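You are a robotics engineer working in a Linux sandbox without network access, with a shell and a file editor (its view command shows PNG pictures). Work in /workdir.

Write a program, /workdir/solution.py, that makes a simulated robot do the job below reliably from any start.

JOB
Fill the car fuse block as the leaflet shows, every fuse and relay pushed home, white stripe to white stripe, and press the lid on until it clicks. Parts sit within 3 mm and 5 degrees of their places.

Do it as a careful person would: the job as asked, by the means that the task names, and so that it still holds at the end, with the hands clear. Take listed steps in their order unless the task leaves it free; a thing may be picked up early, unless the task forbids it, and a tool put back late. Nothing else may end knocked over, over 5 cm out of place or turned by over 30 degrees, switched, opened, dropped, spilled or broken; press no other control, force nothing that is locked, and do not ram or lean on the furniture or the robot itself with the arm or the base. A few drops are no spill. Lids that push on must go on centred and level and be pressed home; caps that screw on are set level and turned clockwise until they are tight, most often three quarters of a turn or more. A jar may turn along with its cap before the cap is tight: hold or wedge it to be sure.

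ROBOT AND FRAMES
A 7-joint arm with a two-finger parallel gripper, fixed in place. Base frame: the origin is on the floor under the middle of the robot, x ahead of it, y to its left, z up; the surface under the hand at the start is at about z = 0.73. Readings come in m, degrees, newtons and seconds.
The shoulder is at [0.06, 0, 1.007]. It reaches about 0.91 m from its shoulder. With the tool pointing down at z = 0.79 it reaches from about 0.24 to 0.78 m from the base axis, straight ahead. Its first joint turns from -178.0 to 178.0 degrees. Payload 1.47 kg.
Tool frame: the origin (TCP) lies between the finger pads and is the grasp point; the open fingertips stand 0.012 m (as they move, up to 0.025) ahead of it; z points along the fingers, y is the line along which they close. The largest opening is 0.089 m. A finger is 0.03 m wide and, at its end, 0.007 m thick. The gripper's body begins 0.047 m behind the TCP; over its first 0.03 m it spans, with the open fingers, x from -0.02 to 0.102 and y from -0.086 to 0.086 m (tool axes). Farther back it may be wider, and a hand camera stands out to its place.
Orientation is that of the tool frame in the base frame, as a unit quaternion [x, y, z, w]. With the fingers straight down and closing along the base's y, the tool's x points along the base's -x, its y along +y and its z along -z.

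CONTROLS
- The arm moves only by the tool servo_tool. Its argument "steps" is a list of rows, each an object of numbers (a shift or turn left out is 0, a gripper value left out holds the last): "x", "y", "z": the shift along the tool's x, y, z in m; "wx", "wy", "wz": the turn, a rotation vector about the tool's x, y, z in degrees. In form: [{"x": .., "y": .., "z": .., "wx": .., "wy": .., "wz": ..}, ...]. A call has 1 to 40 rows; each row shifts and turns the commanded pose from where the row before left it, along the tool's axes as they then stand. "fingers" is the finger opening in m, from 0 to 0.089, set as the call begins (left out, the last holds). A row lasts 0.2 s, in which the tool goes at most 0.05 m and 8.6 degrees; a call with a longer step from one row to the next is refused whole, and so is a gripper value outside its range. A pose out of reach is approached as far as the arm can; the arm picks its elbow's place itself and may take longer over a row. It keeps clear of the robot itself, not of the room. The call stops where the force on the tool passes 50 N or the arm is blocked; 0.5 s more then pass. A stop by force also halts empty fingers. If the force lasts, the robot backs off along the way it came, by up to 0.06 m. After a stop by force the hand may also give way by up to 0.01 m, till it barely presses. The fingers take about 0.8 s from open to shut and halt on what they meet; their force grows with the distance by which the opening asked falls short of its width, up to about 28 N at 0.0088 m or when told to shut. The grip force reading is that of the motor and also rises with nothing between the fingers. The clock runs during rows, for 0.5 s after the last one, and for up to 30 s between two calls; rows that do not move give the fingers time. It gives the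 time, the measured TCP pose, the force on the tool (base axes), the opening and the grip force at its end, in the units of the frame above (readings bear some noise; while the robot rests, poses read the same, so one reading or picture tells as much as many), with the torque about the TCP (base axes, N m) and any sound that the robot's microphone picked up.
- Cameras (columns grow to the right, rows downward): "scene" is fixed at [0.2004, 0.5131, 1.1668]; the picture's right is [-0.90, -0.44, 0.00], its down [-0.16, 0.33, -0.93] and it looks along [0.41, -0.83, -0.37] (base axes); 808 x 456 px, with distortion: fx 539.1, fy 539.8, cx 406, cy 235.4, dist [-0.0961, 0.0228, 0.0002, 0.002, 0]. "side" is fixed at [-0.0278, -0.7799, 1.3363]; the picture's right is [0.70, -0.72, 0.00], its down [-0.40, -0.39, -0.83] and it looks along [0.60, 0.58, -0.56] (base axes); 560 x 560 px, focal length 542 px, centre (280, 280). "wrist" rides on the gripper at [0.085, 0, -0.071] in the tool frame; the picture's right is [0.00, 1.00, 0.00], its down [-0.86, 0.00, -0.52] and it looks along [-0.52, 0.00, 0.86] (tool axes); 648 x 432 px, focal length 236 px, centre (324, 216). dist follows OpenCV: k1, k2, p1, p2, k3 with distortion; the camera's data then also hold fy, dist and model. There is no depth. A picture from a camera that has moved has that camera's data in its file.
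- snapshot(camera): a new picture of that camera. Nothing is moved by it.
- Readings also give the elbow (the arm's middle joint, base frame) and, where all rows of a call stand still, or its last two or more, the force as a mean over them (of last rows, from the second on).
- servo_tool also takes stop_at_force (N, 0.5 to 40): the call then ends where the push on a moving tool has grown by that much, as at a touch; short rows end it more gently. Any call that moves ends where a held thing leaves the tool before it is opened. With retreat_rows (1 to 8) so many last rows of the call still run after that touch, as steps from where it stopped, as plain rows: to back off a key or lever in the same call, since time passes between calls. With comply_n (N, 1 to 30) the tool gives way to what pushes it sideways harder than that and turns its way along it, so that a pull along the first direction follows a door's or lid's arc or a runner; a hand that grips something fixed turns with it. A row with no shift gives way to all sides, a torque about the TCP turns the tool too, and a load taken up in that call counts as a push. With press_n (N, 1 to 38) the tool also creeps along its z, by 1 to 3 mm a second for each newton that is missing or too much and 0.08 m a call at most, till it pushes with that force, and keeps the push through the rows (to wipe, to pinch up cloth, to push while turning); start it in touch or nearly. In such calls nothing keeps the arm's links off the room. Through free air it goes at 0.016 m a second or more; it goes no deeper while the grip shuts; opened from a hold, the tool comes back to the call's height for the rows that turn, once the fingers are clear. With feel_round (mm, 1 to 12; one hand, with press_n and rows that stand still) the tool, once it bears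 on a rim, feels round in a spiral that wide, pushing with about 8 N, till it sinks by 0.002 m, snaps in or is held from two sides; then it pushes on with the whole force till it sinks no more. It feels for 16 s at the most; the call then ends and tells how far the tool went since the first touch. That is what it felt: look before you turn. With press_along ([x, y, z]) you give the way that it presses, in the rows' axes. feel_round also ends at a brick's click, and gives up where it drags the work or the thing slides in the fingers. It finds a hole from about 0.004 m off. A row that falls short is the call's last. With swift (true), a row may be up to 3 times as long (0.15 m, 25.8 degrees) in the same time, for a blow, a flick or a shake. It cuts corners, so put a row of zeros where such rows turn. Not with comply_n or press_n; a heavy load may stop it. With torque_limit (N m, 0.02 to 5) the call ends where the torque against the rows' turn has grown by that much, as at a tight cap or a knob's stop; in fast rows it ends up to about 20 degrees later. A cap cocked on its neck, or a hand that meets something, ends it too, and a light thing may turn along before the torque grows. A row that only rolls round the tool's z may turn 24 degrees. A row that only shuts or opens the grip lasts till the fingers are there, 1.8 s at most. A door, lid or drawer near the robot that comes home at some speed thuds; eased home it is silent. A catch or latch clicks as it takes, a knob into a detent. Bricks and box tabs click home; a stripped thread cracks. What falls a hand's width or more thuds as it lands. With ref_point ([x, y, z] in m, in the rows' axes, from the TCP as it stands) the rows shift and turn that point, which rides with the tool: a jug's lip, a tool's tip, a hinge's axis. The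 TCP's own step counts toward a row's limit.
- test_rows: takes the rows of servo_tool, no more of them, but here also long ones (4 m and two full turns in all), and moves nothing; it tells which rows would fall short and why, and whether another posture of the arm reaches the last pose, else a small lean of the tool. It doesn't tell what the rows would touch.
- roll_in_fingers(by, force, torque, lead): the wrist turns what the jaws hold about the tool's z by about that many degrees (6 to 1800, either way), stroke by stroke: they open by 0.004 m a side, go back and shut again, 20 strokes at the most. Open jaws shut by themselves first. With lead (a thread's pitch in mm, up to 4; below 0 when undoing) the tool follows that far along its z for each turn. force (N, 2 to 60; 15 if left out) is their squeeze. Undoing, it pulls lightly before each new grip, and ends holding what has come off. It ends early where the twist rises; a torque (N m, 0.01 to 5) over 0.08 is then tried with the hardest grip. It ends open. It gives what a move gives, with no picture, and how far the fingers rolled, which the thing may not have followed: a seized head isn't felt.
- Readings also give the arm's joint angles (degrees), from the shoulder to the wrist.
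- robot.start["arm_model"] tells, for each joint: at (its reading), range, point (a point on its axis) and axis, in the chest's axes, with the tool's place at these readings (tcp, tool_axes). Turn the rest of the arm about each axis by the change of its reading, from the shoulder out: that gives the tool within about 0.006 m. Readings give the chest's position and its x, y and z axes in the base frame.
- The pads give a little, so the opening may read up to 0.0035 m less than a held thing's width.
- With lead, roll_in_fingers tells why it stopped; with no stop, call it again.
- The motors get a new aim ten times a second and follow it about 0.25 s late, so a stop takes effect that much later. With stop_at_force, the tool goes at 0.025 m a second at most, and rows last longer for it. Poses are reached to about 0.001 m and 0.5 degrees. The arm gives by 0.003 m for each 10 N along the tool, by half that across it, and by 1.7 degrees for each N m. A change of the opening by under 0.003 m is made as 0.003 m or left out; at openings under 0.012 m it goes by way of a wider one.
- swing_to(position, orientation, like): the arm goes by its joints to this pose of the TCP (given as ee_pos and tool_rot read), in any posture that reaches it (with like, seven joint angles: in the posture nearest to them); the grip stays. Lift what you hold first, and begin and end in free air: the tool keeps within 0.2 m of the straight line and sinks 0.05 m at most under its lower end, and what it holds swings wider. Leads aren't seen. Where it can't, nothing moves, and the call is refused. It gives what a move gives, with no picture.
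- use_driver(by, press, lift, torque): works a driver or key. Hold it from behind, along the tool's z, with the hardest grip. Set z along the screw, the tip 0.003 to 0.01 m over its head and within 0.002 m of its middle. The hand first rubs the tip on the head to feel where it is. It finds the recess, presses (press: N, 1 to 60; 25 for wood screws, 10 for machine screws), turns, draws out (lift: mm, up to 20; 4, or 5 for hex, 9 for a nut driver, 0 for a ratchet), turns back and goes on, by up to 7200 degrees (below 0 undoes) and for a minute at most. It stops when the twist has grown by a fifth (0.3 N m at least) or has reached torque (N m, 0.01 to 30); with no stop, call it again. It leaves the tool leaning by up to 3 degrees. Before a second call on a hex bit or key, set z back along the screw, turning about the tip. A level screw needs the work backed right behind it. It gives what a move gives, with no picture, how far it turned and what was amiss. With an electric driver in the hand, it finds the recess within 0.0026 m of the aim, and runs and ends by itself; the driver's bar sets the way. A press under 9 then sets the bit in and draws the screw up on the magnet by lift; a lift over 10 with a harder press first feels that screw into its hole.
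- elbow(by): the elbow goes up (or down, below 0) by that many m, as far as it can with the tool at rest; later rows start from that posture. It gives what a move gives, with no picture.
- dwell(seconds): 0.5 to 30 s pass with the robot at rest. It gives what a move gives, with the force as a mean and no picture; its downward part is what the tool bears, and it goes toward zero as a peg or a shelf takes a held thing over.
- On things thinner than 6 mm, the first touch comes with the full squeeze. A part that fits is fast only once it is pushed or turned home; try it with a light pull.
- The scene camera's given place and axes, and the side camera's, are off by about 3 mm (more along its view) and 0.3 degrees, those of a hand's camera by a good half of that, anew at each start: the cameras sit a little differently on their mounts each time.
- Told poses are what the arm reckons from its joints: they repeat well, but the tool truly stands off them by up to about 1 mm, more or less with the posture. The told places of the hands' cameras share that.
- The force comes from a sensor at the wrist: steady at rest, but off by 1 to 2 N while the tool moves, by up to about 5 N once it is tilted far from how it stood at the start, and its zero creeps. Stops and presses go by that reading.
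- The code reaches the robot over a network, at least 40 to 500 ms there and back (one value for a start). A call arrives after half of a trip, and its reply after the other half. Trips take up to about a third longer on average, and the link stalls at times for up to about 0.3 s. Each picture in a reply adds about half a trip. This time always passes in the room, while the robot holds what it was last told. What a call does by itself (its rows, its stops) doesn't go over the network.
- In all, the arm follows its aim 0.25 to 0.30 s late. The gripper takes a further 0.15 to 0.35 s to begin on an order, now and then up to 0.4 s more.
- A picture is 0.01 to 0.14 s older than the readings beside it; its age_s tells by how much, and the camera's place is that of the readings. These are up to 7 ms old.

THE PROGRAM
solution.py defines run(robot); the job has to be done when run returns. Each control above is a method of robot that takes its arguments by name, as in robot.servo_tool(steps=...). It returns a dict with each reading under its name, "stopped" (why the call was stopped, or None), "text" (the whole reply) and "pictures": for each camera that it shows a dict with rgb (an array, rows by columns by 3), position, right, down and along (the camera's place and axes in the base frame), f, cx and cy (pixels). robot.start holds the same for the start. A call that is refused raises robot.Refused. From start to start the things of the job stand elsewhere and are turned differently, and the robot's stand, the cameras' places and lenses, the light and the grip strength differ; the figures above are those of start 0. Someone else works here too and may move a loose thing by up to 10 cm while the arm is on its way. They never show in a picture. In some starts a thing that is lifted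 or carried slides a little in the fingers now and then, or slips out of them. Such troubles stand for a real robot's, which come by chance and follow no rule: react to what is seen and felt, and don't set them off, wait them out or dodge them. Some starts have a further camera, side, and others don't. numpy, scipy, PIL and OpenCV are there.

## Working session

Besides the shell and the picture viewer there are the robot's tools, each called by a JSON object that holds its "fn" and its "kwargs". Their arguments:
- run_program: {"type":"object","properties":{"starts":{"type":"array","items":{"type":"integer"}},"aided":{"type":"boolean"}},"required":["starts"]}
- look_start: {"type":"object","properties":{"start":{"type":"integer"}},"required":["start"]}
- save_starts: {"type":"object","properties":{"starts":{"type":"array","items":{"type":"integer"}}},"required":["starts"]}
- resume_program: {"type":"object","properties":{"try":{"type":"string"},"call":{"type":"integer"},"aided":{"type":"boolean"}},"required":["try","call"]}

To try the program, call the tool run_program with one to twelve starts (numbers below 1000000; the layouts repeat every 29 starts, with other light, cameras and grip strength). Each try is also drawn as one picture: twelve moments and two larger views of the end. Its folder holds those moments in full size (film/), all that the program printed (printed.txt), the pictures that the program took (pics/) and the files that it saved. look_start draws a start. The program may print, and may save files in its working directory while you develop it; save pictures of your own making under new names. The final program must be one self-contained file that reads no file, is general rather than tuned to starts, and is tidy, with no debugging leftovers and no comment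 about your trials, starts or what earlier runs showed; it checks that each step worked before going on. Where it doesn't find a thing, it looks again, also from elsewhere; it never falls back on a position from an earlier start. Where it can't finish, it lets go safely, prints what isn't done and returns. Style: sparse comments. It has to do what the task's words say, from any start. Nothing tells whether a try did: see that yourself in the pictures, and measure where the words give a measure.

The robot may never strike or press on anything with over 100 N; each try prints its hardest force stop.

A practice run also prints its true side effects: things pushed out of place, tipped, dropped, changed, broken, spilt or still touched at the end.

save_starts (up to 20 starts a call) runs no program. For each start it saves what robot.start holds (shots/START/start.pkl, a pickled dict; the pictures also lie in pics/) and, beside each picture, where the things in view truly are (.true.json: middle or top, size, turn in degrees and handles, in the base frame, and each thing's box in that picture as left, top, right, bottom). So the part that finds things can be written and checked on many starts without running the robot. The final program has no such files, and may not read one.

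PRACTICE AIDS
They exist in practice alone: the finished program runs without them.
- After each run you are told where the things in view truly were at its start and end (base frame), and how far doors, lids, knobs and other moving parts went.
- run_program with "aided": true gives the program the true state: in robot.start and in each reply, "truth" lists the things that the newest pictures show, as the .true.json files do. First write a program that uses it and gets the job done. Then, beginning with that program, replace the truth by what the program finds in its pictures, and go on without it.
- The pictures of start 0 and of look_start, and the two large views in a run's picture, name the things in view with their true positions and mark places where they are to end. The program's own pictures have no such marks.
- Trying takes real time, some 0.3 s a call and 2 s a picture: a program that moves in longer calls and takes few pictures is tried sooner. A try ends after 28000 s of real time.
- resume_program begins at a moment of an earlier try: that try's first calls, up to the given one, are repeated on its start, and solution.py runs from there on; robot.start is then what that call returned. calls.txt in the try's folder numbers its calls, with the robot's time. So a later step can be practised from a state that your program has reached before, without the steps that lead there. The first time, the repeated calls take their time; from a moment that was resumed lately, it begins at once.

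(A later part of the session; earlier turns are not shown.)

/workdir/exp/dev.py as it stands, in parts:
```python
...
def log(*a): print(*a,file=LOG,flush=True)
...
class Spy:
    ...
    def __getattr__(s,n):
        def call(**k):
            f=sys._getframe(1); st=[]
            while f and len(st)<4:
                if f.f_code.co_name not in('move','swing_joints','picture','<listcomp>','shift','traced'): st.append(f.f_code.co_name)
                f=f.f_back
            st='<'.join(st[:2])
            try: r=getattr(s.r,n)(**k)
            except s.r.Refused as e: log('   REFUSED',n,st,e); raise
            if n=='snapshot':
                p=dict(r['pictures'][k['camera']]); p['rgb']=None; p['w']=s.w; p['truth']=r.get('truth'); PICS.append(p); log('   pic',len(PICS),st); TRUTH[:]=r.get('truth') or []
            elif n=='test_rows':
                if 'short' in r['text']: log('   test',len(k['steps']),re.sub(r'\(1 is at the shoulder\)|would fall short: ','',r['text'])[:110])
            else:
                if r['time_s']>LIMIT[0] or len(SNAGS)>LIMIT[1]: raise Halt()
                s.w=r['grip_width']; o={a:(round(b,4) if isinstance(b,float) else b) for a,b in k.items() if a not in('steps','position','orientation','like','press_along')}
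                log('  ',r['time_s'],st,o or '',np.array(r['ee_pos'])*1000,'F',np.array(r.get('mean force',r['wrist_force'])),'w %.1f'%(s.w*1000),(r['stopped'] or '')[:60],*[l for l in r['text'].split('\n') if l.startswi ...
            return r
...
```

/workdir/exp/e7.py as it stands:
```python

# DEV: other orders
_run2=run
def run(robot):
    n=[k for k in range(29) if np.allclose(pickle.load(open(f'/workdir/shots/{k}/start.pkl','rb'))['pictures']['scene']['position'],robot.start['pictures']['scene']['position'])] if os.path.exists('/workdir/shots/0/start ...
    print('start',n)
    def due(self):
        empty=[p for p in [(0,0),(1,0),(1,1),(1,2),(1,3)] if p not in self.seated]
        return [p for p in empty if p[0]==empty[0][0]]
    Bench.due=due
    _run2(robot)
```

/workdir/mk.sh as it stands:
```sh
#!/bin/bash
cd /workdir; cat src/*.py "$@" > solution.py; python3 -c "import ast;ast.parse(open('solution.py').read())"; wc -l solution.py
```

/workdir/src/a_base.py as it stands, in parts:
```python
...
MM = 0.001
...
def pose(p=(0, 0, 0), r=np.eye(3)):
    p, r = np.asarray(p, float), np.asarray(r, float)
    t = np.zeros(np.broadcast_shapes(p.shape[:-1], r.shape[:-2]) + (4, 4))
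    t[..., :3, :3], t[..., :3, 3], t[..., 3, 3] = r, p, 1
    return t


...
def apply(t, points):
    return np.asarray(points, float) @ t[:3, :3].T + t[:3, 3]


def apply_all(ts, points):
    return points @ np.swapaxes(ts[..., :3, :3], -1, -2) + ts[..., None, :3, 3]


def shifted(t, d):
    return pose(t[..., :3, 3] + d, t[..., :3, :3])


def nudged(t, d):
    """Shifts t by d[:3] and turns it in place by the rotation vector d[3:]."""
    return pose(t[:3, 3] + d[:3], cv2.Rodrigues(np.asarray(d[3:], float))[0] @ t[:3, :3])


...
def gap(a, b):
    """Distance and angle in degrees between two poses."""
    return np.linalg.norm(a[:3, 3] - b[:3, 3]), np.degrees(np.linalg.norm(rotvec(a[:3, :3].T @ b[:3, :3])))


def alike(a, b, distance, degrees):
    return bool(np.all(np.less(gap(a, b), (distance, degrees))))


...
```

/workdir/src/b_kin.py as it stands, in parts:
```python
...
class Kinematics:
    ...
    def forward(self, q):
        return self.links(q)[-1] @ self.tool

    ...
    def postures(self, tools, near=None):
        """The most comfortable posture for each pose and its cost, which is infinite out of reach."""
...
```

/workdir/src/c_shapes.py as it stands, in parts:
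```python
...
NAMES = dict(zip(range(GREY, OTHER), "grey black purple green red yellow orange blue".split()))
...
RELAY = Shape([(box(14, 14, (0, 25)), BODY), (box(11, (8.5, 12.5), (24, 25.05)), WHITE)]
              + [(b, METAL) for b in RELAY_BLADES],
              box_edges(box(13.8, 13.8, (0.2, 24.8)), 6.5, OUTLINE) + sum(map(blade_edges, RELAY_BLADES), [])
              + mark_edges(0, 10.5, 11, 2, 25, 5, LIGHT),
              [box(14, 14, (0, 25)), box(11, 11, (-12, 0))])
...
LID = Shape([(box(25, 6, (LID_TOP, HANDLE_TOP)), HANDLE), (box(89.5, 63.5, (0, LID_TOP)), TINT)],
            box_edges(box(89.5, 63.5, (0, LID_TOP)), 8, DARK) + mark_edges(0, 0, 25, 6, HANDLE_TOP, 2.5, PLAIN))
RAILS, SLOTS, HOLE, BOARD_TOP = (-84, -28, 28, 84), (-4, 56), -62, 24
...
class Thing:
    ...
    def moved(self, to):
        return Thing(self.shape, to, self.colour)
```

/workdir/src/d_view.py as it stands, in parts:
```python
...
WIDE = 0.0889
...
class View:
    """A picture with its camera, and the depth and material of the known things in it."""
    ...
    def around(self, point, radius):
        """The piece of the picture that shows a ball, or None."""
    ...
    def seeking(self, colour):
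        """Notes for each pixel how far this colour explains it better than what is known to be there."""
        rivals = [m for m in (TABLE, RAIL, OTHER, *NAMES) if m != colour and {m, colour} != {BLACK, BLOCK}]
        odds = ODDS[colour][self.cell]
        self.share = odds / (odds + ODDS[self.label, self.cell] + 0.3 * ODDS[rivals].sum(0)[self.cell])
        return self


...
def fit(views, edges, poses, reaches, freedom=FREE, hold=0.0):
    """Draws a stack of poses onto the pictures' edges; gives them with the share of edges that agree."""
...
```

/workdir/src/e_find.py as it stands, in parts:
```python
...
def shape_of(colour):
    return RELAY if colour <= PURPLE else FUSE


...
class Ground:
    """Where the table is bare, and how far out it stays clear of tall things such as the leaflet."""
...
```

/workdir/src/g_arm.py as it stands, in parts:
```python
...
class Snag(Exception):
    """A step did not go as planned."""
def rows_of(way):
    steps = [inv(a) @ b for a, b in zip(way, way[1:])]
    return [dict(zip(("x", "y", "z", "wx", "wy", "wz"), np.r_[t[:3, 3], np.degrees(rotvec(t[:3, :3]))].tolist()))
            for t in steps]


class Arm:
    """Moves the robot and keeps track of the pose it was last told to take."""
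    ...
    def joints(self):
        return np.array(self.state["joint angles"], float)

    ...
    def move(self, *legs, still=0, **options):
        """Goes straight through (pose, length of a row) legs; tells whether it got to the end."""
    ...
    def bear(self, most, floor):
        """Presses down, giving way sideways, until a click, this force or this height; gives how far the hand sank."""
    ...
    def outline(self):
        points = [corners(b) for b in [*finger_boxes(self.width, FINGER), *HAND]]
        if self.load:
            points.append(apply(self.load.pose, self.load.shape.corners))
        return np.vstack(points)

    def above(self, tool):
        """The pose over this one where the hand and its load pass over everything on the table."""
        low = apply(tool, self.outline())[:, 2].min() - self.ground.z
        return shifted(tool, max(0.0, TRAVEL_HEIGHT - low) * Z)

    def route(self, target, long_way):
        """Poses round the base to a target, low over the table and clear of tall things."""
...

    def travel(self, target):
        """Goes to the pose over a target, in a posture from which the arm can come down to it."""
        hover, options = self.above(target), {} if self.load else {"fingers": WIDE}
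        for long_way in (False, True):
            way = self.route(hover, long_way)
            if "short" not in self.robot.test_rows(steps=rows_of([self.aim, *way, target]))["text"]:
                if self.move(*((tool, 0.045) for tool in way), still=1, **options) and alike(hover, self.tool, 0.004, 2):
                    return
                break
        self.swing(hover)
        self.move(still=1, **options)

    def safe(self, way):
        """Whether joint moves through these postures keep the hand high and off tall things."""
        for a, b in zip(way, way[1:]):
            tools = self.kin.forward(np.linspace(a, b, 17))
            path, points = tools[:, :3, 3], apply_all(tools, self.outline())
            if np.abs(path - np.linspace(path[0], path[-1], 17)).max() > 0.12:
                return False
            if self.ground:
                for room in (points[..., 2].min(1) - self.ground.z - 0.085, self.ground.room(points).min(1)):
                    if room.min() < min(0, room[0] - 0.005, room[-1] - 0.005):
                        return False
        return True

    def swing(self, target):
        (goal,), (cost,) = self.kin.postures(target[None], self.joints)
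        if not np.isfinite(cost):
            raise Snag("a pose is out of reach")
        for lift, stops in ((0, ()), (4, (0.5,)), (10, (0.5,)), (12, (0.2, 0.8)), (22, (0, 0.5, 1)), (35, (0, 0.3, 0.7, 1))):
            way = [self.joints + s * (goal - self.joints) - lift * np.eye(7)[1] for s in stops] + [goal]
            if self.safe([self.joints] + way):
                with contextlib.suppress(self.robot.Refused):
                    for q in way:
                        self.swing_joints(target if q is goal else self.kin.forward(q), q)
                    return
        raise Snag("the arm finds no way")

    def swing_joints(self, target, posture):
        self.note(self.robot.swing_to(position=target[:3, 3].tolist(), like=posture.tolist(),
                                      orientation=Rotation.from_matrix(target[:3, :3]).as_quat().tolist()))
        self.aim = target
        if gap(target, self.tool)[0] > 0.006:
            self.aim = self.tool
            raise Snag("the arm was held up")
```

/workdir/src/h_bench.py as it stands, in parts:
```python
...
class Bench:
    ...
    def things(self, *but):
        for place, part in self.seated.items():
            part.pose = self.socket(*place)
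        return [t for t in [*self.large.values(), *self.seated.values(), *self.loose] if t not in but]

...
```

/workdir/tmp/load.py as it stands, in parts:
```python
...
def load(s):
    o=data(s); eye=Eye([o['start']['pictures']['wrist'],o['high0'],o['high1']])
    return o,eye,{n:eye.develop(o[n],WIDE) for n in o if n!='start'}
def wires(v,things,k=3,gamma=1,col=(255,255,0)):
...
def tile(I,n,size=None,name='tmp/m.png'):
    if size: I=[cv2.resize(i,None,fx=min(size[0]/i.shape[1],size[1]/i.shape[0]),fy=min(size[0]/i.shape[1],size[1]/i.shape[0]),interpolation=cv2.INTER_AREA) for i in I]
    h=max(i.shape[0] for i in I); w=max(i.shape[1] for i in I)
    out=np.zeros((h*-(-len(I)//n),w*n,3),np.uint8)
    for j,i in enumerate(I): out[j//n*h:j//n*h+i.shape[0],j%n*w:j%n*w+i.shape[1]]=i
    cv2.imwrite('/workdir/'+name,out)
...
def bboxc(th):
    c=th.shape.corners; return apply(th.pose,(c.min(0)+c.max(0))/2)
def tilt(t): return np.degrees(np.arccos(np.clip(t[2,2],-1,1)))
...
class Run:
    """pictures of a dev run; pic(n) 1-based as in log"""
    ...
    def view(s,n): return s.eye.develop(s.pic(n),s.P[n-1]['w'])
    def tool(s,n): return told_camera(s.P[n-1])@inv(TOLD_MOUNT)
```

```bash
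cd /workdir
tmp/L 014_start3 226 240 170; cat > tmp/t23.py <<'E'
from load import *
I=[]
for s in (3,9):
    r=Run(f'014_start{s}'); last=0
    for n,p in enumerate(r.P,1):
        if 'hold' in p and p['hold'][0]>PURPLE and n>last+1:
            last=n; v=r.view(n); c,h=p['hold']; th=Thing(shape_of(c),r.tool(n)@h,c)
            I.append(wires(v,[th],2)[380:620,530:770])
tile(I[:20],5)
E
cd tmp; python3 t23.py
```

```text
 test 32 row 3, 4, 5, 6, 7, 8, 9, 10, 11, 12, 13, 14, 15, 16, 17, 18, 19, 20, 21, 22, 23, 24, 25, 26, 27, 28, 29, 30, 3
 REFUSED swing_to swing<travel it found no way there; nothing moved
 402.0 swing<travel [ 370.4 457.7 1078.4] F [ 1.1 -0.4 -0.1] w 8.4 
 REFUSED swing_to swing<travel it found no way there; nothing moved
 404.2 swing<travel [ 274.8 355.3 1377.9] F [3.6 0.3 1. ] w 8.4 
 REFUSED swing_to swing<travel it found no way there; nothing moved
SNAG the arm finds no way
 407.0 withdraw<recover [ 263.7 358.5 1395.1] F [3.5 0.6 0.8] w 8.4 
 test 22 row 17, 18, 19, 20, 21, 22 (row 17: the arm would meet the robot's body; short by 0.028 m and 1.0 degrees; ano
 416.6 travel<lay_down [ 226.5 457.9 1038.9] F [3.4 0.6 0.7] w 8.4 
 422.0 travel<lay_down [199.5 506.4 861.4] F [3.2 0.1 0.8] w 8.4 
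 428.2 lower<lay_down {sf: 3} [202.4 505.8 760.2] F [3.4 0.1 1.7] w 8.4 stopped in row 16
 short -3.3
 429.7 fingers<release {f: 0.0149} [200.9 505.6 760.4] F [ 2.9 -0. 2.2] w 14.4 
 431.9 withdraw<release [188.6 505.7 861.3] F [3.1 0.3 1.2] w 14.4 
```

View /workdir/tmp/m.png

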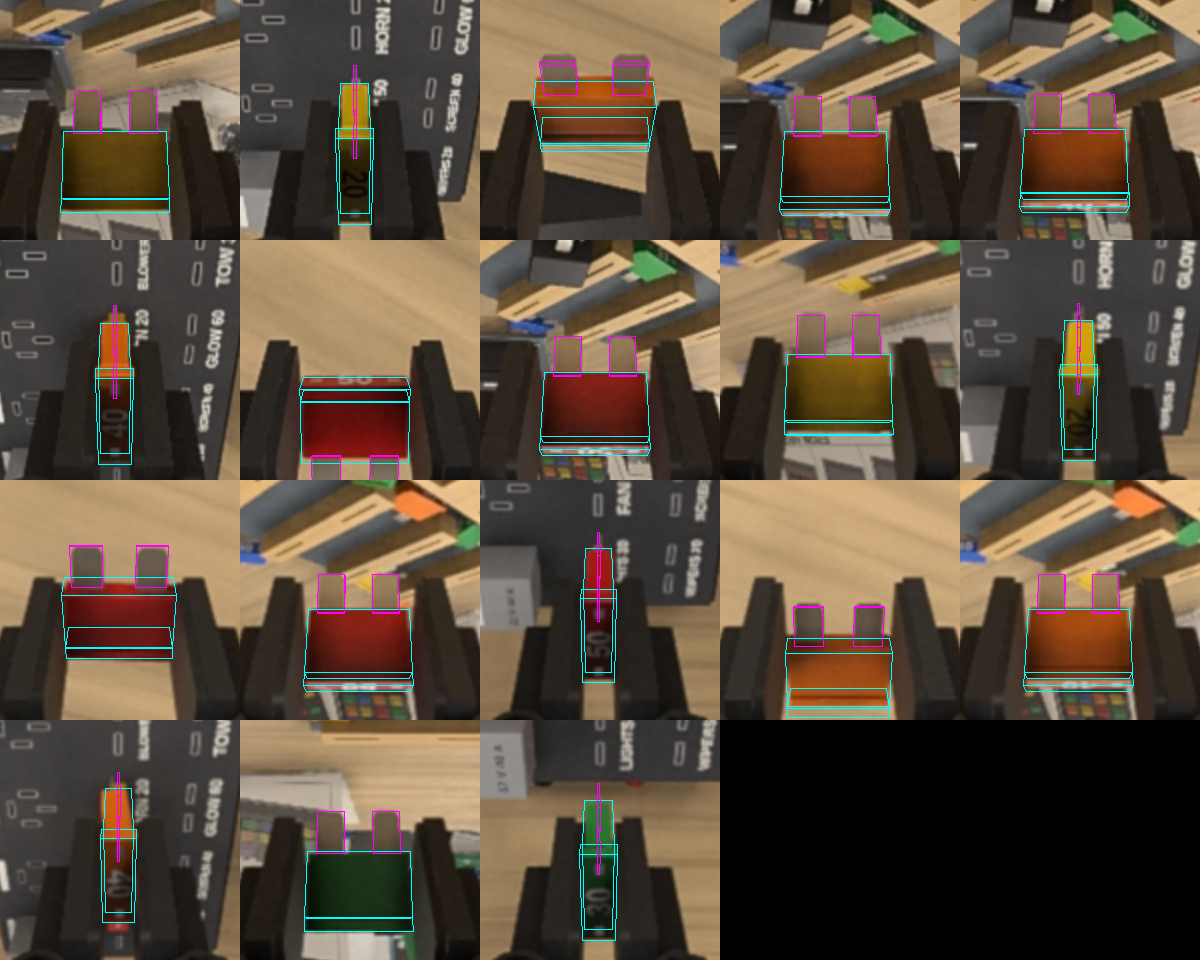

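```bash
cd /workdir; tmp/L 014_start3 212 226 170; cat runs/01[34]_start*/log.txt | grep -c "travel<"; cat runs/01[34]_start*/log.txt | grep -c "swing<travel";  cat runs/01[34]_start*/log.txt | grep "test " | sed 's/.*(row [0-9]*: //; s/;.*//' | sort | uniq -c | sort -rn | head -12 | cut -c1-100; grep -n " 39[0-9]\.[0-9] s" runs/014_start3/calls.txt
```

```text
 gauge [0. 0. 0.][-0. 0. 0.] <orange [363.4 447.2 777.7] t0 y-90> [('orange', [0.363, 0.448, 0.778], 91.0, 1, [0.76, 0.795])]
 379.1 enter<perform [340.3 447.4 797.9] F [1.3 0.2 0.5] w 29.2 
 381.7 lower<enter {sf: 3} [340.8 447.8 780.7] F [ 1.3 -0.2 0.7] w 29.2 stopped in row 7
 short -1.1
 383.7 fingers<release {f: 0.0352} [340.8 447.8 780.7] F [1.4 0.1 0.4] w 35.2 
 385.8 withdraw<release [339.8 447.3 853.8] F [ 1.4 -0.2 0.1] w 35.2 
MOVE seat 0.13 <orange [363.4 447.5 758.5] t0 y-90> lean 0,0 w9 g0.06 -> [643.6 368.4 770. ]
 390.2 travel<approach {f: 0.0889} [362.7 447.2 849.6] F [-0.3 -0.4 -0.1] w 88.8 
 pic 40 look<approach
 394.6 lower<take {sf: 3, f: 0.0149} [362.8 447.5 784.9] F [-0.4 -0.5 0.1] w 14.8 
 short 0.0
 396.3 fingers<take {f: 0.0} [362.9 447.7 785.1] F [-0.2 -0.3 0. ] w 8.4 
 398.8 take<perform [362.7 447.4 868.7] F [-0.1 -0.7 -0.3] w 8.4 
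 test 12 row 2, 3, 4, 5, 6, 7, 8, 9, 10, 11, 12 (row 2: the arm is stretched; short by 0.01 m and 0.0 degrees; another 
 test 32 row 3, 4, 5, 6, 7, 8, 9, 10, 11, 12, 13, 14, 15, 16, 17, 18, 19, 20, 21, 22, 23, 24, 25, 26, 27, 28, 29, 30, 3
841
39
     10 joint 7 at its end 
      2 the arm would meet the robot's body
      2 joint 2, 7 at its end 
      1 the arm is stretched
      1 joint 7 at its en
      1 joint 7 at it
      1 joint 6 at its end 
      1 joint 5, 7 at its end 
      1 joint 1 at its end 
      1    test 32 row 7, 8, 9, 10, 11, 12, 13, 14, 15, 16, 17, 18, 19, 20, 21, 22, 23, 24, 25, 26, 
      1    test 32 row 3, 4, 5, 6, 7, 8, 9, 10, 11, 12, 13, 14, 15, 16, 17, 18, 19, 20, 21, 22, 23, 
199:199 390.2 s servo_tool
200:200 390.5 s snapshot
201:201 394.6 s servo_tool
202:202 396.3 s servo_tool
203:203 398.8 s servo_tool
204:204 399.1 s test_rows
205:205 399.4 s test_rows
```

```bash
cd /workdir; cat > exp/e6.py <<'E'

def run(robot):
    np.set_printoptions(precision=1,suppress=True)
    arm=Arm(robot); print(arm.joints,robot.start['elbow'],arm.kin.postures(arm.tool[None],arm.joints),arm.tool[:3,0])
    T=arm.tool
    for d in (X,-X,Y,-Y):
        print(d,robot.test_rows(steps=rows_of([shifted(T,d*.03*i) for i in range(4)]))['text'][:150])
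    for w in (1,-1): print(w,robot.test_rows(steps=[dict(wz=8.*w)]*4)['text'][:150])
    r=robot.elbow(by=0.2); print(r['joint angles'],r['time_s']-robot.start['time_s'],r['stopped'],r['ee_pos'])
    for d in (X,-Y):
        print(d,robot.test_rows(steps=rows_of([shifted(T,d*.03*i) for i in range(4)]))['text'][:150])
E
./mk.sh exp/e6.py
```

```text
1629 solution.py
```

{"fn": "resume_program", "kwargs": {"try": "014_start3", "call": 203}}

```text
start 3: the program ran to its end; ended at 403 s after 9 calls; force stops 1, the hardest at 58 N; side effects: fb fuse3 is still touched; picture: runs/015_start3/film.png
truly, at the start (base frame, m): car fuse block middle [0.637, 0.306, 0.75], turned 89.0 degrees; green maxi fuse middle [0.453, 0.47, 0.743], turned -137.0 degrees; red maxi fuse middle [0.551, 0.537, 0.738], turned 135.0 degrees; yellow maxi fuse middle [0.445, 0.584, 0.738], turned -40.0 degrees; orange maxi fuse middle [0.503, 0.599, 0.737], turned 157.0 degrees; yellow maxi fuse middle [0.309, 0.455, 0.734], turned -122.0 degrees; orange maxi fuse middle [0.372, 0.522, 0.734], turned 137.0 degrees; blue maxi fuse middle [0.538, 0.402, 0.738], turned 60.0 degrees; green maxi fuse middle [0.418, 0.347, 0.739], turned -128.0 degrees; grey cube relay middle [0.442, 0.527, 0.761], turned 135.0 degrees; black cube relay middle [0.418, 0.43, 0.753], turned 137.0 degrees; black cube relay middle [0.482, 0.566, 0.761], turned 135.0 degrees; purple cube relay middle [0.323, 0.51, 0.744], turned -25.0 degrees; fuse block lid middle [0.841, 0.083, 0.758], turned -70.0 degrees; fuse and relay board middle [0.466, 0.463, 0.742], turned -45.0 degrees
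truly, at the end (base frame, m): car fuse block middle [0.637, 0.306, 0.75], turned 89.0 degrees; green maxi fuse middle [0.453, 0.47, 0.743], turned -137.0 degrees; red maxi fuse middle [0.551, 0.537, 0.738], turned 135.0 degrees; yellow maxi fuse middle [0.445, 0.584, 0.738], turned -40.0 degrees; orange maxi fuse middle [0.363, 0.448, 0.842], turned 91.0 degrees; yellow maxi fuse middle [0.642, 0.327, 0.774], turned 89.0 degrees; orange maxi fuse middle [0.372, 0.522, 0.734], turned 137.0 degrees; blue maxi fuse middle [0.538, 0.402, 0.738], turned 60.0 degrees; green maxi fuse middle [0.418, 0.347, 0.739], turned -128.0 degrees; grey cube relay middle [0.6, 0.244, 0.777], turned -91.0 degrees; black cube relay middle [0.418, 0.43, 0.753], turned 145.0 degrees; black cube relay middle [0.482, 0.566, 0.761], turned 135.0 degrees; purple cube relay middle [0.323, 0.51, 0.744], turned -25.0 degrees; fuse block lid middle [0.841, 0.083, 0.758], turned -70.0 degrees; fuse and relay board middle [0.466, 0.463, 0.742], turned -45.0 degrees
[ 48.1  53.9  19.6  54.6 163.5 -73.7 153.8] [0.2249, 0.2089, 1.1399] (array([[ 56.8,  19.3,  -0.9, 108.9,   0.2,  51.7, -35. ]]), array([0.1])) [-0.  1. -0.]
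[1. 0. 0.] would fall short: row 2, 3 (row 2: the arm is stretched; short by 0.018 m and 0.0 degrees; another posture of the arm reaches the last pose)
[-1. -0. -0.] every row is in reach
[0. 1. 0.] would fall short: row 2, 3 (row 2: the arm is stretched; short by 0.03 m and 0.0 degrees; another posture of the arm reaches the last pose)
[-0. -1. -0.] every row is in reach
1 would fall short: row 4 (row 4: joint 5, 7 at its end (1 is at the shoulder); short by 0.001 m and 4.0 degrees; another posture of the arm reaches the
-1 every row is in reach
[48.0, 53.8, 19.6, 54.7, 163.5, -73.7, 153.8] 3.0 None [0.3628, 0.4473, 0.8689]
[1. 0. 0.] would fall short: row 2, 3 (row 2: the arm is stretched; short by 0.018 m and 0.0 degrees; another posture of the arm reaches the last pose)
[-0. -1. -0.] every row is in reach
```

```bash
cd /workdir
python3 - <<'E'
p='/workdir/src/g_arm.py'; s=open(p).read()
a=s.index('    def travel(self'); b=s.index('    def swing_joints(self')
s=s[:a]+'''    def travel(self, target):
        """Goes to the pose over a target, in a posture from which the arm can come down to it."""
        hover, options = self.above(target), {} if self.load else {"fingers": WIDE}
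        for long_way in (False, True):
            way = self.route(hover, long_way)
            if "short" not in self.robot.test_rows(steps=rows_of([self.aim, *way, target]))["text"]:
                if (self.move(*((tool, 0.045) for tool in way), still=1, **options) and alike(hover, self.tool, 0.004, 2)
                        and (self.load or abs(self.joints[4]) < 120)):
                    return
                break
        self.swing(hover)
        self.move(still=1, **options)

    def safe(self, way):
        """Whether joint moves through these postures keep the hand high and off tall things."""
        for a, b in zip(way, way[1:]):
            tools = self.kin.forward(np.linspace(a, b, 17))
            path, points = tools[:, :3, 3], apply_all(tools, self.outline())
            if np.abs(path - np.linspace(path[0], path[-1], 17)).max() > 0.13:
                return False
            if self.ground:
                for room in (points[..., 2].min(1) - self.ground.z - 0.085, self.ground.room(points).min(1)):
                    if room.min() < min(0, room[0] - 0.005, room[-1] - 0.005):
                        return False
        return True

    def detours(self, goal):
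        """Postures to pass on the way to a goal, from the plainest way to one with the wrist held straight, high up."""
        now = self.joints
        for lift, stops in ((0, ()), (4, (0.5,)), (10, (0.5,)), (12, (0.2, 0.8))):
            yield [now + s * (goal - now) - lift * np.eye(7)[1] for s in stops]
        ends = [[np.r_[q[0], -25, 0, 120, q[4], bend, q[6]] for q in (now, goal)] for bend in (now[5], 0, goal[5])]
        yield ends[1]
        yield [ends[0][0], *ends[1], ends[2][1]]

    def swing(self, target):
        (goal,), (cost,) = self.kin.postures(target[None], self.joints)
        if not np.isfinite(cost):
            raise Snag("a pose is out of reach")
        for way in self.detours(goal):
            if self.safe([self.joints, *way, goal]):
                with contextlib.suppress(self.robot.Refused):
                    for q in way:
                        self.swing_joints(self.kin.forward(q), q)
                    return self.swing_joints(target, goal)
        raise Snag("the arm finds no way")

'''+s[b:]
open(p,'w').write(s)
p='/workdir/exp/dev.py'; s=open(p).read()
s=s.replace("(r['stopped'] or '')[:60],","(r['stopped'] or '')[:60],np.array(r['joint angles']).astype(int) if st.startswith(('swing','travel')) else '',")
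s=s.replace("re.sub(r'\\(1 is at the shoulder\\)|would fall short: ','',r['text'])[:110]","re.sub(r'\\(1 is at the shoulder\\)|would fall short: [^(]*','',r['text'])[:80]")
open(p,'w').write(s)
E
cat > exp/e6.py <<'E'

def run(robot):
    arm=Arm(Spy(robot)); T=arm.tool
    g=arm.ground=Ground.__new__(Ground); g.kin,g.z,g.horizon=arm.kin,.73,np.full(361,.8)
    goal=arm.kin.postures(T[None])[0][0]
    for w in arm.detours(goal): print(arm.safe([arm.joints,*w,goal]),[arm.kin.forward(q)[:3,3]*1000 for q in w])
    arm.swing(T)
E
./mk.sh exp/dev.py exp/e6.py
```

```text
1701 solution.py
```

{"fn": "resume_program", "kwargs": {"try": "014_start3", "call": 203}}

```text
start 3: the program crashed; ended at 408 s after 8 calls; force stops 0; side effects: fb fuse3 is still touched; picture: runs/016_start3/film.png
truly, at the start (base frame, m): car fuse block middle [0.637, 0.306, 0.75], turned 89.0 degrees; green maxi fuse middle [0.453, 0.47, 0.743], turned -137.0 degrees; red maxi fuse middle [0.551, 0.537, 0.738], turned 135.0 degrees; yellow maxi fuse middle [0.445, 0.584, 0.738], turned -40.0 degrees; orange maxi fuse middle [0.503, 0.599, 0.737], turned 157.0 degrees; yellow maxi fuse middle [0.309, 0.455, 0.734], turned -122.0 degrees; orange maxi fuse middle [0.372, 0.522, 0.734], turned 137.0 degrees; blue maxi fuse middle [0.538, 0.402, 0.738], turned 60.0 degrees; green maxi fuse middle [0.418, 0.347, 0.739], turned -128.0 degrees; grey cube relay middle [0.442, 0.527, 0.761], turned 135.0 degrees; black cube relay middle [0.418, 0.43, 0.753], turned 137.0 degrees; black cube relay middle [0.482, 0.566, 0.761], turned 135.0 degrees; purple cube relay middle [0.323, 0.51, 0.744], turned -25.0 degrees; fuse block lid middle [0.841, 0.083, 0.758], turned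 -70.0 degrees; fuse and relay board middle [0.466, 0.463, 0.742], turned -45.0 degrees
truly, at the end (base frame, m): car fuse block middle [0.637, 0.306, 0.75], turned 89.0 degrees; green maxi fuse middle [0.453, 0.47, 0.743], turned -137.0 degrees; red maxi fuse middle [0.551, 0.537, 0.738], turned 135.0 degrees; yellow maxi fuse middle [0.445, 0.584, 0.738], turned -40.0 degrees; orange maxi fuse middle [0.434, 0.387, 1.247], turned 133.0 degrees; yellow maxi fuse middle [0.642, 0.327, 0.774], turned 89.0 degrees; orange maxi fuse middle [0.372, 0.522, 0.734], turned 137.0 degrees; blue maxi fuse middle [0.538, 0.402, 0.738], turned 60.0 degrees; green maxi fuse middle [0.418, 0.347, 0.739], turned -128.0 degrees; grey cube relay middle [0.6, 0.244, 0.777], turned -91.0 degrees; black cube relay middle [0.418, 0.43, 0.753], turned 145.0 degrees; black cube relay middle [0.482, 0.566, 0.761], turned 135.0 degrees; purple cube relay middle [0.323, 0.51, 0.744], turned -25.0 degrees; fuse block lid middle [0.841, 0.083, 0.758], turned -70.0 degrees
False []
True [array([ 546.1,  598.5, 1070.5])]
True [array([ 539.5,  589.9, 1150.7])]
True [array([ 517.9,  481.1, 1043.5]), array([ 406.1,  599.3, 1091.2])]
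True [array([ 417.4,  366.5, 1248.1]), array([ 347.4,  438.8, 1396.4])]
True [array([ 279.2,  134.9, 1095.9]), array([ 417.4,  366.5, 1248.1]), array([ 347.4,  438.8, 1396.4]), array([ 317.4,  394.4, 1177.5])]
Traceback (most recent call last):
  File "solution.py", line 1701, in run
    arm.swing(T)
    ~~~~~~~~~^^^
  File "solution.py", line 1166, in swing
    raise Snag("the arm finds no way")
<run_path>.Snag: the arm finds no way
```

```bash
cd /workdir; tmp/L 016_start3 1 30
```

```text
 REFUSED swing_to swing<run it found no way there; nothing moved
 REFUSED swing_to swing<run it found no way there; nothing moved
 402.3 swing<run [ 518. 480.7 1043.6] F [2.9 0.2 0.6] w 8.4 [ 49 34 16 66 129 -48 116]
 REFUSED swing_to swing<run it found no way there; nothing moved
 REFUSED swing_to swing<run it found no way there; nothing moved
 405.1 swing<run [ 279.3 134.9 1096.1] F [ 0.9 -0.1 0. ] w 8.4 [ 43 -24 2 119 165 -73 151]
 407.6 swing<run [ 416.8 366.9 1248.3] F [4.8 1. 1.7] w 8.4 [ 46 -25 1 120 161 0 156]
 REFUSED swing_to swing<run it found no way there; nothing moved
SNAG the arm finds no way
```

```bash
cd /workdir; cat runs/01[134]_start*/log.txt | grep REFUSED | awk '{print $3}' | sort | uniq -c; grep -h -B1 REFUSED runs/01[34]_start*/log.txt | grep -v REFUSED | cut -c1-120 | head; grep -c "swing<face" runs/011_start11/log.txt
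```

```text
      8 swing<carry
      1 swing<recover
      3 swing<travel
   test 32 row 3, 4, 5, 6, 7, 8, 9, 10, 11, 12, 13, 14, 15, 16, 17, 18, 19, 20, 21, 22, 23, 24, 25, 26, 27, 28, 29, 30, 
   402.0 swing<travel  [ 370.4  457.7 1078.4] F [ 1.1 -0.4 -0.1] w 8.4 
   404.2 swing<travel  [ 274.8  355.3 1377.9] F [3.6 0.3 1. ] w 8.4 
3409
```

```bash
cd /workdir
python3 - <<'E'
p='/workdir/src/g_arm.py'; s=open(p).read()
s=s.replace('''            if self.safe([self.joints, *way, goal]):
                with contextlib.suppress(self.robot.Refused):
                    for q in way:
                        self.swing_joints(self.kin.forward(q), q)
''','''            way = [self.joints, *way, goal]
            if self.safe(way):
                steps = [q for a, b in zip(way, way[1:])
                         for q in np.linspace(a, b, 2 + int(np.abs(b - a).max() / 25) * bool(self.load))[1:]]
                with contextlib.suppress(self.robot.Refused):
                    for q in steps[:-1]:
                        self.swing_joints(self.kin.forward(q), q)
''')
open(p,'w').write(s)
E
cat > tmp/t24.py <<'E'
from load import *
import glob
# in-hand data set
D=[]
for d in sorted(glob.glob('/workdir/runs/01[3-9]_start*')+glob.glob('/workdir/runs/0[2-9]?_start*')):
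    name=d.split('/')[-1]
    try: r=Run(name)
    except Exception as e: continue
    for n,p in enumerate(r.P,1):
        if 'hold' not in p or not p['truth']: continue
        c,h=p['hold']; v=r.view(n); T=r.tool(n); th=Thing(LID if c==OTHER else shape_of(c),T@h,c)
        t=min(p['truth'],key=lambda t:np.linalg.norm(bboxc(th)-t['centre']))
        if np.linalg.norm(bboxc(th)-t['centre'])>.03: continue
        e=(t['centre']-bboxc(th))@T[:3,:3]*1000
        v=v if c==OTHER else v.around(th.middle,.045)
        D.append((name,n,c,h,T,{k:np.array(x) for k,x in v.__dict__.items() if k!='share'},t,p['w']))
        if np.abs(e).max()>2 or abs(t['tilt']-tilt(th.pose))>4: print(name,n,NAMES.get(c),'w%.0f'%(p['w']*1000),'lean %.0f'%(180-tilt(T)),e.round(1),'dtilt %.0f'%(t['tilt']-tilt(th.pose)))
print(len(D)); pickle.dump(D,open('/workdir/tmp/held.pkl','wb'))
E
cd tmp; python3 t24.py
```

```text
013_start3 68 black w28 lean 0 [0.2 0.9 2. ] dtilt 2
013_start3 69 black w28 lean 0 [ 0.3 -0.3  2.2] dtilt 1
013_start3 126 black w29 lean 0 [-0.5 -0.1 -0.6] dtilt 5
013_start3 127 black w29 lean 0 [-0.4  0.2 -1. ] dtilt 5
013_start5 18 black w28 lean 0 [-0.2 -0.2  2.1] dtilt -0
013_start5 46 grey w28 lean 10 [-0.2  0.1  3.7] dtilt 1
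013_start5 47 grey w28 lean 10 [-0.8 -0.5  4.1] dtilt 1
013_start5 48 grey w28 lean 10 [0.1 0.1 4.5] dtilt 1
013_start5 49 grey w28 lean 10 [-0.7 -0.3  3.6] dtilt 1
013_start5 54 grey w28 lean 10 [ 0.1 -0.3  2.8] dtilt 1
013_start5 55 grey w28 lean 10 [-0.2  0.2  2.7] dtilt 1
013_start5 56 grey w28 lean 10 [ 0.3 -0.6  2.5] dtilt 1
013_start5 57 grey w28 lean 10 [-0.5 -0.6  2.5] dtilt 1
013_start5 92 grey w28 lean 10 [ 2.8 -0.4 -1.1] dtilt 2
013_start5 93 grey w28 lean 10 [ 2.  -0.5 -1.1] dtilt 2
013_start5 94 grey w28 lean 10 [ 2.4 -0.4 -1. ] dtilt 1
013_start5 95 grey w28 lean 10 [ 2.4  0.2 -0.8] dtilt 1
013_start5 103 grey w28 lean 10 [ 2.  -0.2  0.1] dtilt 2
013_start5 145 grey w28 lean 10 [2.5 0.  0.3] dtilt 1
013_start5 146 grey w28 lean 10 [ 2.1  0.  -0.2] dtilt 1
013_start5 147 grey w28 lean 10 [2.2 0.2 0.1] dtilt 1
013_start5 148 grey w28 lean 10 [2.3 0.1 0.9] dtilt 1
014_start0 19 grey w28 lean 0 [0.5 0.5 2. ] dtilt -0
014_start0 20 grey w28 lean 0 [ 0.3 -0.3  2.1] dtilt -0
014_start5 17 grey w28 lean 10 [-0.2  0.5  2.8] dtilt -0
014_start5 18 grey w28 lean 10 [-0.1 -0.2  3.3] dtilt -0
014_start5 19 grey w28 lean 10 [0.4 0.1 3. ] dtilt -0
014_start5 20 grey w28 lean 10 [-1.2 -0.2  3.3] dtilt -0
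014_start5 42 grey w28 lean 10 [ 2.4 -0.1  1.3] dtilt 2
014_start5 55 grey w28 lean 10 [ 2.4 -0.3  4. ] dtilt 1
014_start5 56 grey w28 lean 10 [ 2.  -0.2  3.4] dtilt 1
014_start5 57 grey w28 lean 10 [ 2.2 -0.   4. ] dtilt 1
014_start5 58 grey w28 lean 10 [ 2.2 -0.5  3.7] dtilt 1
014_start9 38 orange w29 lean 10 [0.9 0.2 1.5] dtilt 6
118
```

```bash
cd /workdir; sed -i "s/c,h=p\['hold'\]; v=r.view(n);/c,h=p['hold']; v=r.eye.develop(r.pic(n),p['w']+.002);/" tmp/t24.py; (cd tmp; python3 t24.py | tail -1); cat > tmp/t25.py <<'E'
from load import *
D=pickle.load(open('/workdir/tmp/held.pkl','rb'))
def mk(d):
    v=View.__new__(View); v.__dict__.update(d); v.f=float(v.f); v.share=None; return v
SL=np.array(list(itertools.product((0,-3,3,-6,6),(0,-3,3,-6,6),(0,-.17,.17))))*[MM,MM,1]
def g1(v,T,held,lam,gate,hold=.3):
    x,y,z=T[:3,:3].T; slides=np.array([np.r_[x,0*x],np.r_[z,0*z],np.r_[0*y,y]])
    if gate: v.seeking(held.colour)
    else: v.share=None
    st=np.array([nudged(held.pose,d@slides) for d in SL])
    P,s=fit([v],held.shape.edges,st,(4,3,2,1.5),slides,hold=hold)
    g=np.array([gap(held.pose@pose(held.shape.middle),p@pose(held.shape.middle)) for p in P])
    return P[np.argmax(s-lam*np.hypot(g[:,0]/.004,g[:,1]/10))]
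def evaluate(f,show=0):
    rng=np.random.default_rng(0); R={}; I=[]
    for name,n,c,h,T,vd,t,w in D:
        if c==OTHER: continue
        v=mk(vd); th=Thing(shape_of(c),T@h,c); e=(t['centre']-bboxc(th))@T[:3,:3]*[1,0,1]
        if np.abs(e).max()>.0013: th.pose=shifted(th.pose,T[:3,:3]@e)
        kind='relay' if th.shape is RELAY else 'face' if w<.015 else 'width'
        for slid in (0,1):
            a=rng.uniform(0,7); d=np.r_[T[:3,:3]@[np.cos(a),0,np.sin(a)]*rng.uniform(.002,.006),T[:3,1]*rng.uniform(-.2,.2)]*slid
            out=f(v,T,th.moved(nudged(th.pose,d)))
            tip=np.array([0,0,-.012]); err=(apply(out,tip)-apply(th.pose,tip))@th.pose[:3,:3]*1000
            R.setdefault((kind,slid),[]).append((np.hypot(*err[:2]),abs(err[2]),gap(out,th.pose)[1]))
            if show and (np.hypot(*err[:2])>show) and len(I)<20: im=wires(v,[th.moved(out)],2,.7); cv2.putText(im,f"{name[2:]} {n} {slid} {err.round(0)}",(0,70),0,.4,(255,255,255)); H,W=im.shape[:2]; I.append(im[max(H//2-130,0):H//2+130,W//2-120:W//2+120])
    for k in sorted(R): r=np.array(R[k]); print('  ',k,len(r),'med',np.median(r,0).round(1),'p90',np.percentile(r,90,0).round(1),'max',r.max(0).round(1))
    if I: tile(I,5)
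if __name__=='__main__':
  for lam,gate in ((.03,0),(.02,1)):
    print(lam,gate); evaluate(lambda v,T,h:g1(v,T,h,lam,gate),show=2.5*(gate==0))
E
cd tmp; time python3 t25.py
```

```text
118
0.03 0
   ('face', 0) 12 med [1.3 1.4 2.2] p90 [6.5 2.9 9.3] max [ 8.   3.7 13.6]
   ('face', 1) 12 med [2.5 2.7 5.2] p90 [6.9 4.9 9.1] max [ 7.3  8.6 13.9]
   ('relay', 0) 86 med [0.6 1.  1.2] p90 [1.7 2.2 2. ] max [ 8.5  4.  12.8]
   ('relay', 1) 86 med [0.7 1.5 1.6] p90 [2.6 2.4 6.9] max [10.7  5.1 13. ]
   ('width', 0) 20 med [1.6 0.6 3.3] p90 [3.9 1.2 8.8] max [ 4.8  1.8 10.3]
   ('width', 1) 20 med [2.3 0.9 4.4] p90 [4.2 1.7 8.9] max [4.6 2.2 9.3]
0.02 1
   ('face', 0) 12 med [1.  2.2 1. ] p90 [2.6 3.4 7.5] max [5.7 6.4 9. ]
   ('face', 1) 12 med [3.7 2.2 5.2] p90 [7.3 4.5 9.6] max [ 7.9  5.2 15.7]
   ('relay', 0) 86 med [0.6 1.  1.2] p90 [2.3 2.2 2.3] max [ 8.5  5.5 12.4]
   ('relay', 1) 86 med [0.9 1.5 1.5] p90 [3.1 2.9 7. ] max [ 8.5  5.6 15.1]
   ('width', 0) 20 med [1.2 0.8 2.3] p90 [2.9 1.5 6.9] max [ 4.9  1.9 10.5]
   ('width', 1) 20 med [2.2 0.9 4.7] p90 [4.8 1.7 8. ] max [ 5.1  2.9 11.3]
real	0m14.065s
user	0m14.087s
sys	0m0.144s
```

```bash
cd /workdir
tmp/L 014_start9 328 338 140; grep -E " 55[0-9]\.[0-9] s| 54[0-9]\.[0-9] s" runs/014_start9/calls.txt | tr '\n' ';'
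```

```text
 pic 58 look<gauge
 gauge [ 0. 0. -0.][ 0. -0. -0.] <green [576.9 -55.1 842. ] t0 y90> [('green', [0.576, -0.055, 0.842], -89.0, 1, [0.825, 0.86])]
 551.5 lower<enter {sf: 3} [551.9 -54.9 795.9] F [-0.4 0.5 -0.4] w 29.2 
 short 0.0
 pic 59 look<gauge
 gauge [ 0. 0. -0.][0. 0. 0.] <green [576.7 -55.3 778.1] t0 y90> [('green', [0.576, -0.055, 0.778], -89.0, 1, [0.761, 0.796])]
 552.7 enter<perform [551.8 -56.4 793.3] F [-0.4 0.8 -0.9] w 29.2 
 554.9 lower<enter {sf: 3} [552.2 -55.9 775.8] F [-0.7 0.4 1.4] w 29.2 
 short -2.0
 556.2 fingers<release {f: 0.0352} [552.4 -56.1 774.6] F [-0.5 0.5 0.3] w 35.3 
 558.2 withdraw<release [552.5 -56.3 854.1] F [-0.2 0.4 -0.8] w 35.3 
293 540.0 s servo_tool;294 540.2 s test_rows;295 547.3 s servo_tool;296 547.5 s snapshot;297 551.5 s servo_tool;298 551.6 s snapshot;299 552.7 s servo_tool;300 554.9 s servo_tool;301 556.2 s servo_tool;302 558.2 s servo_tool;303 558.6 s test_rows;
```

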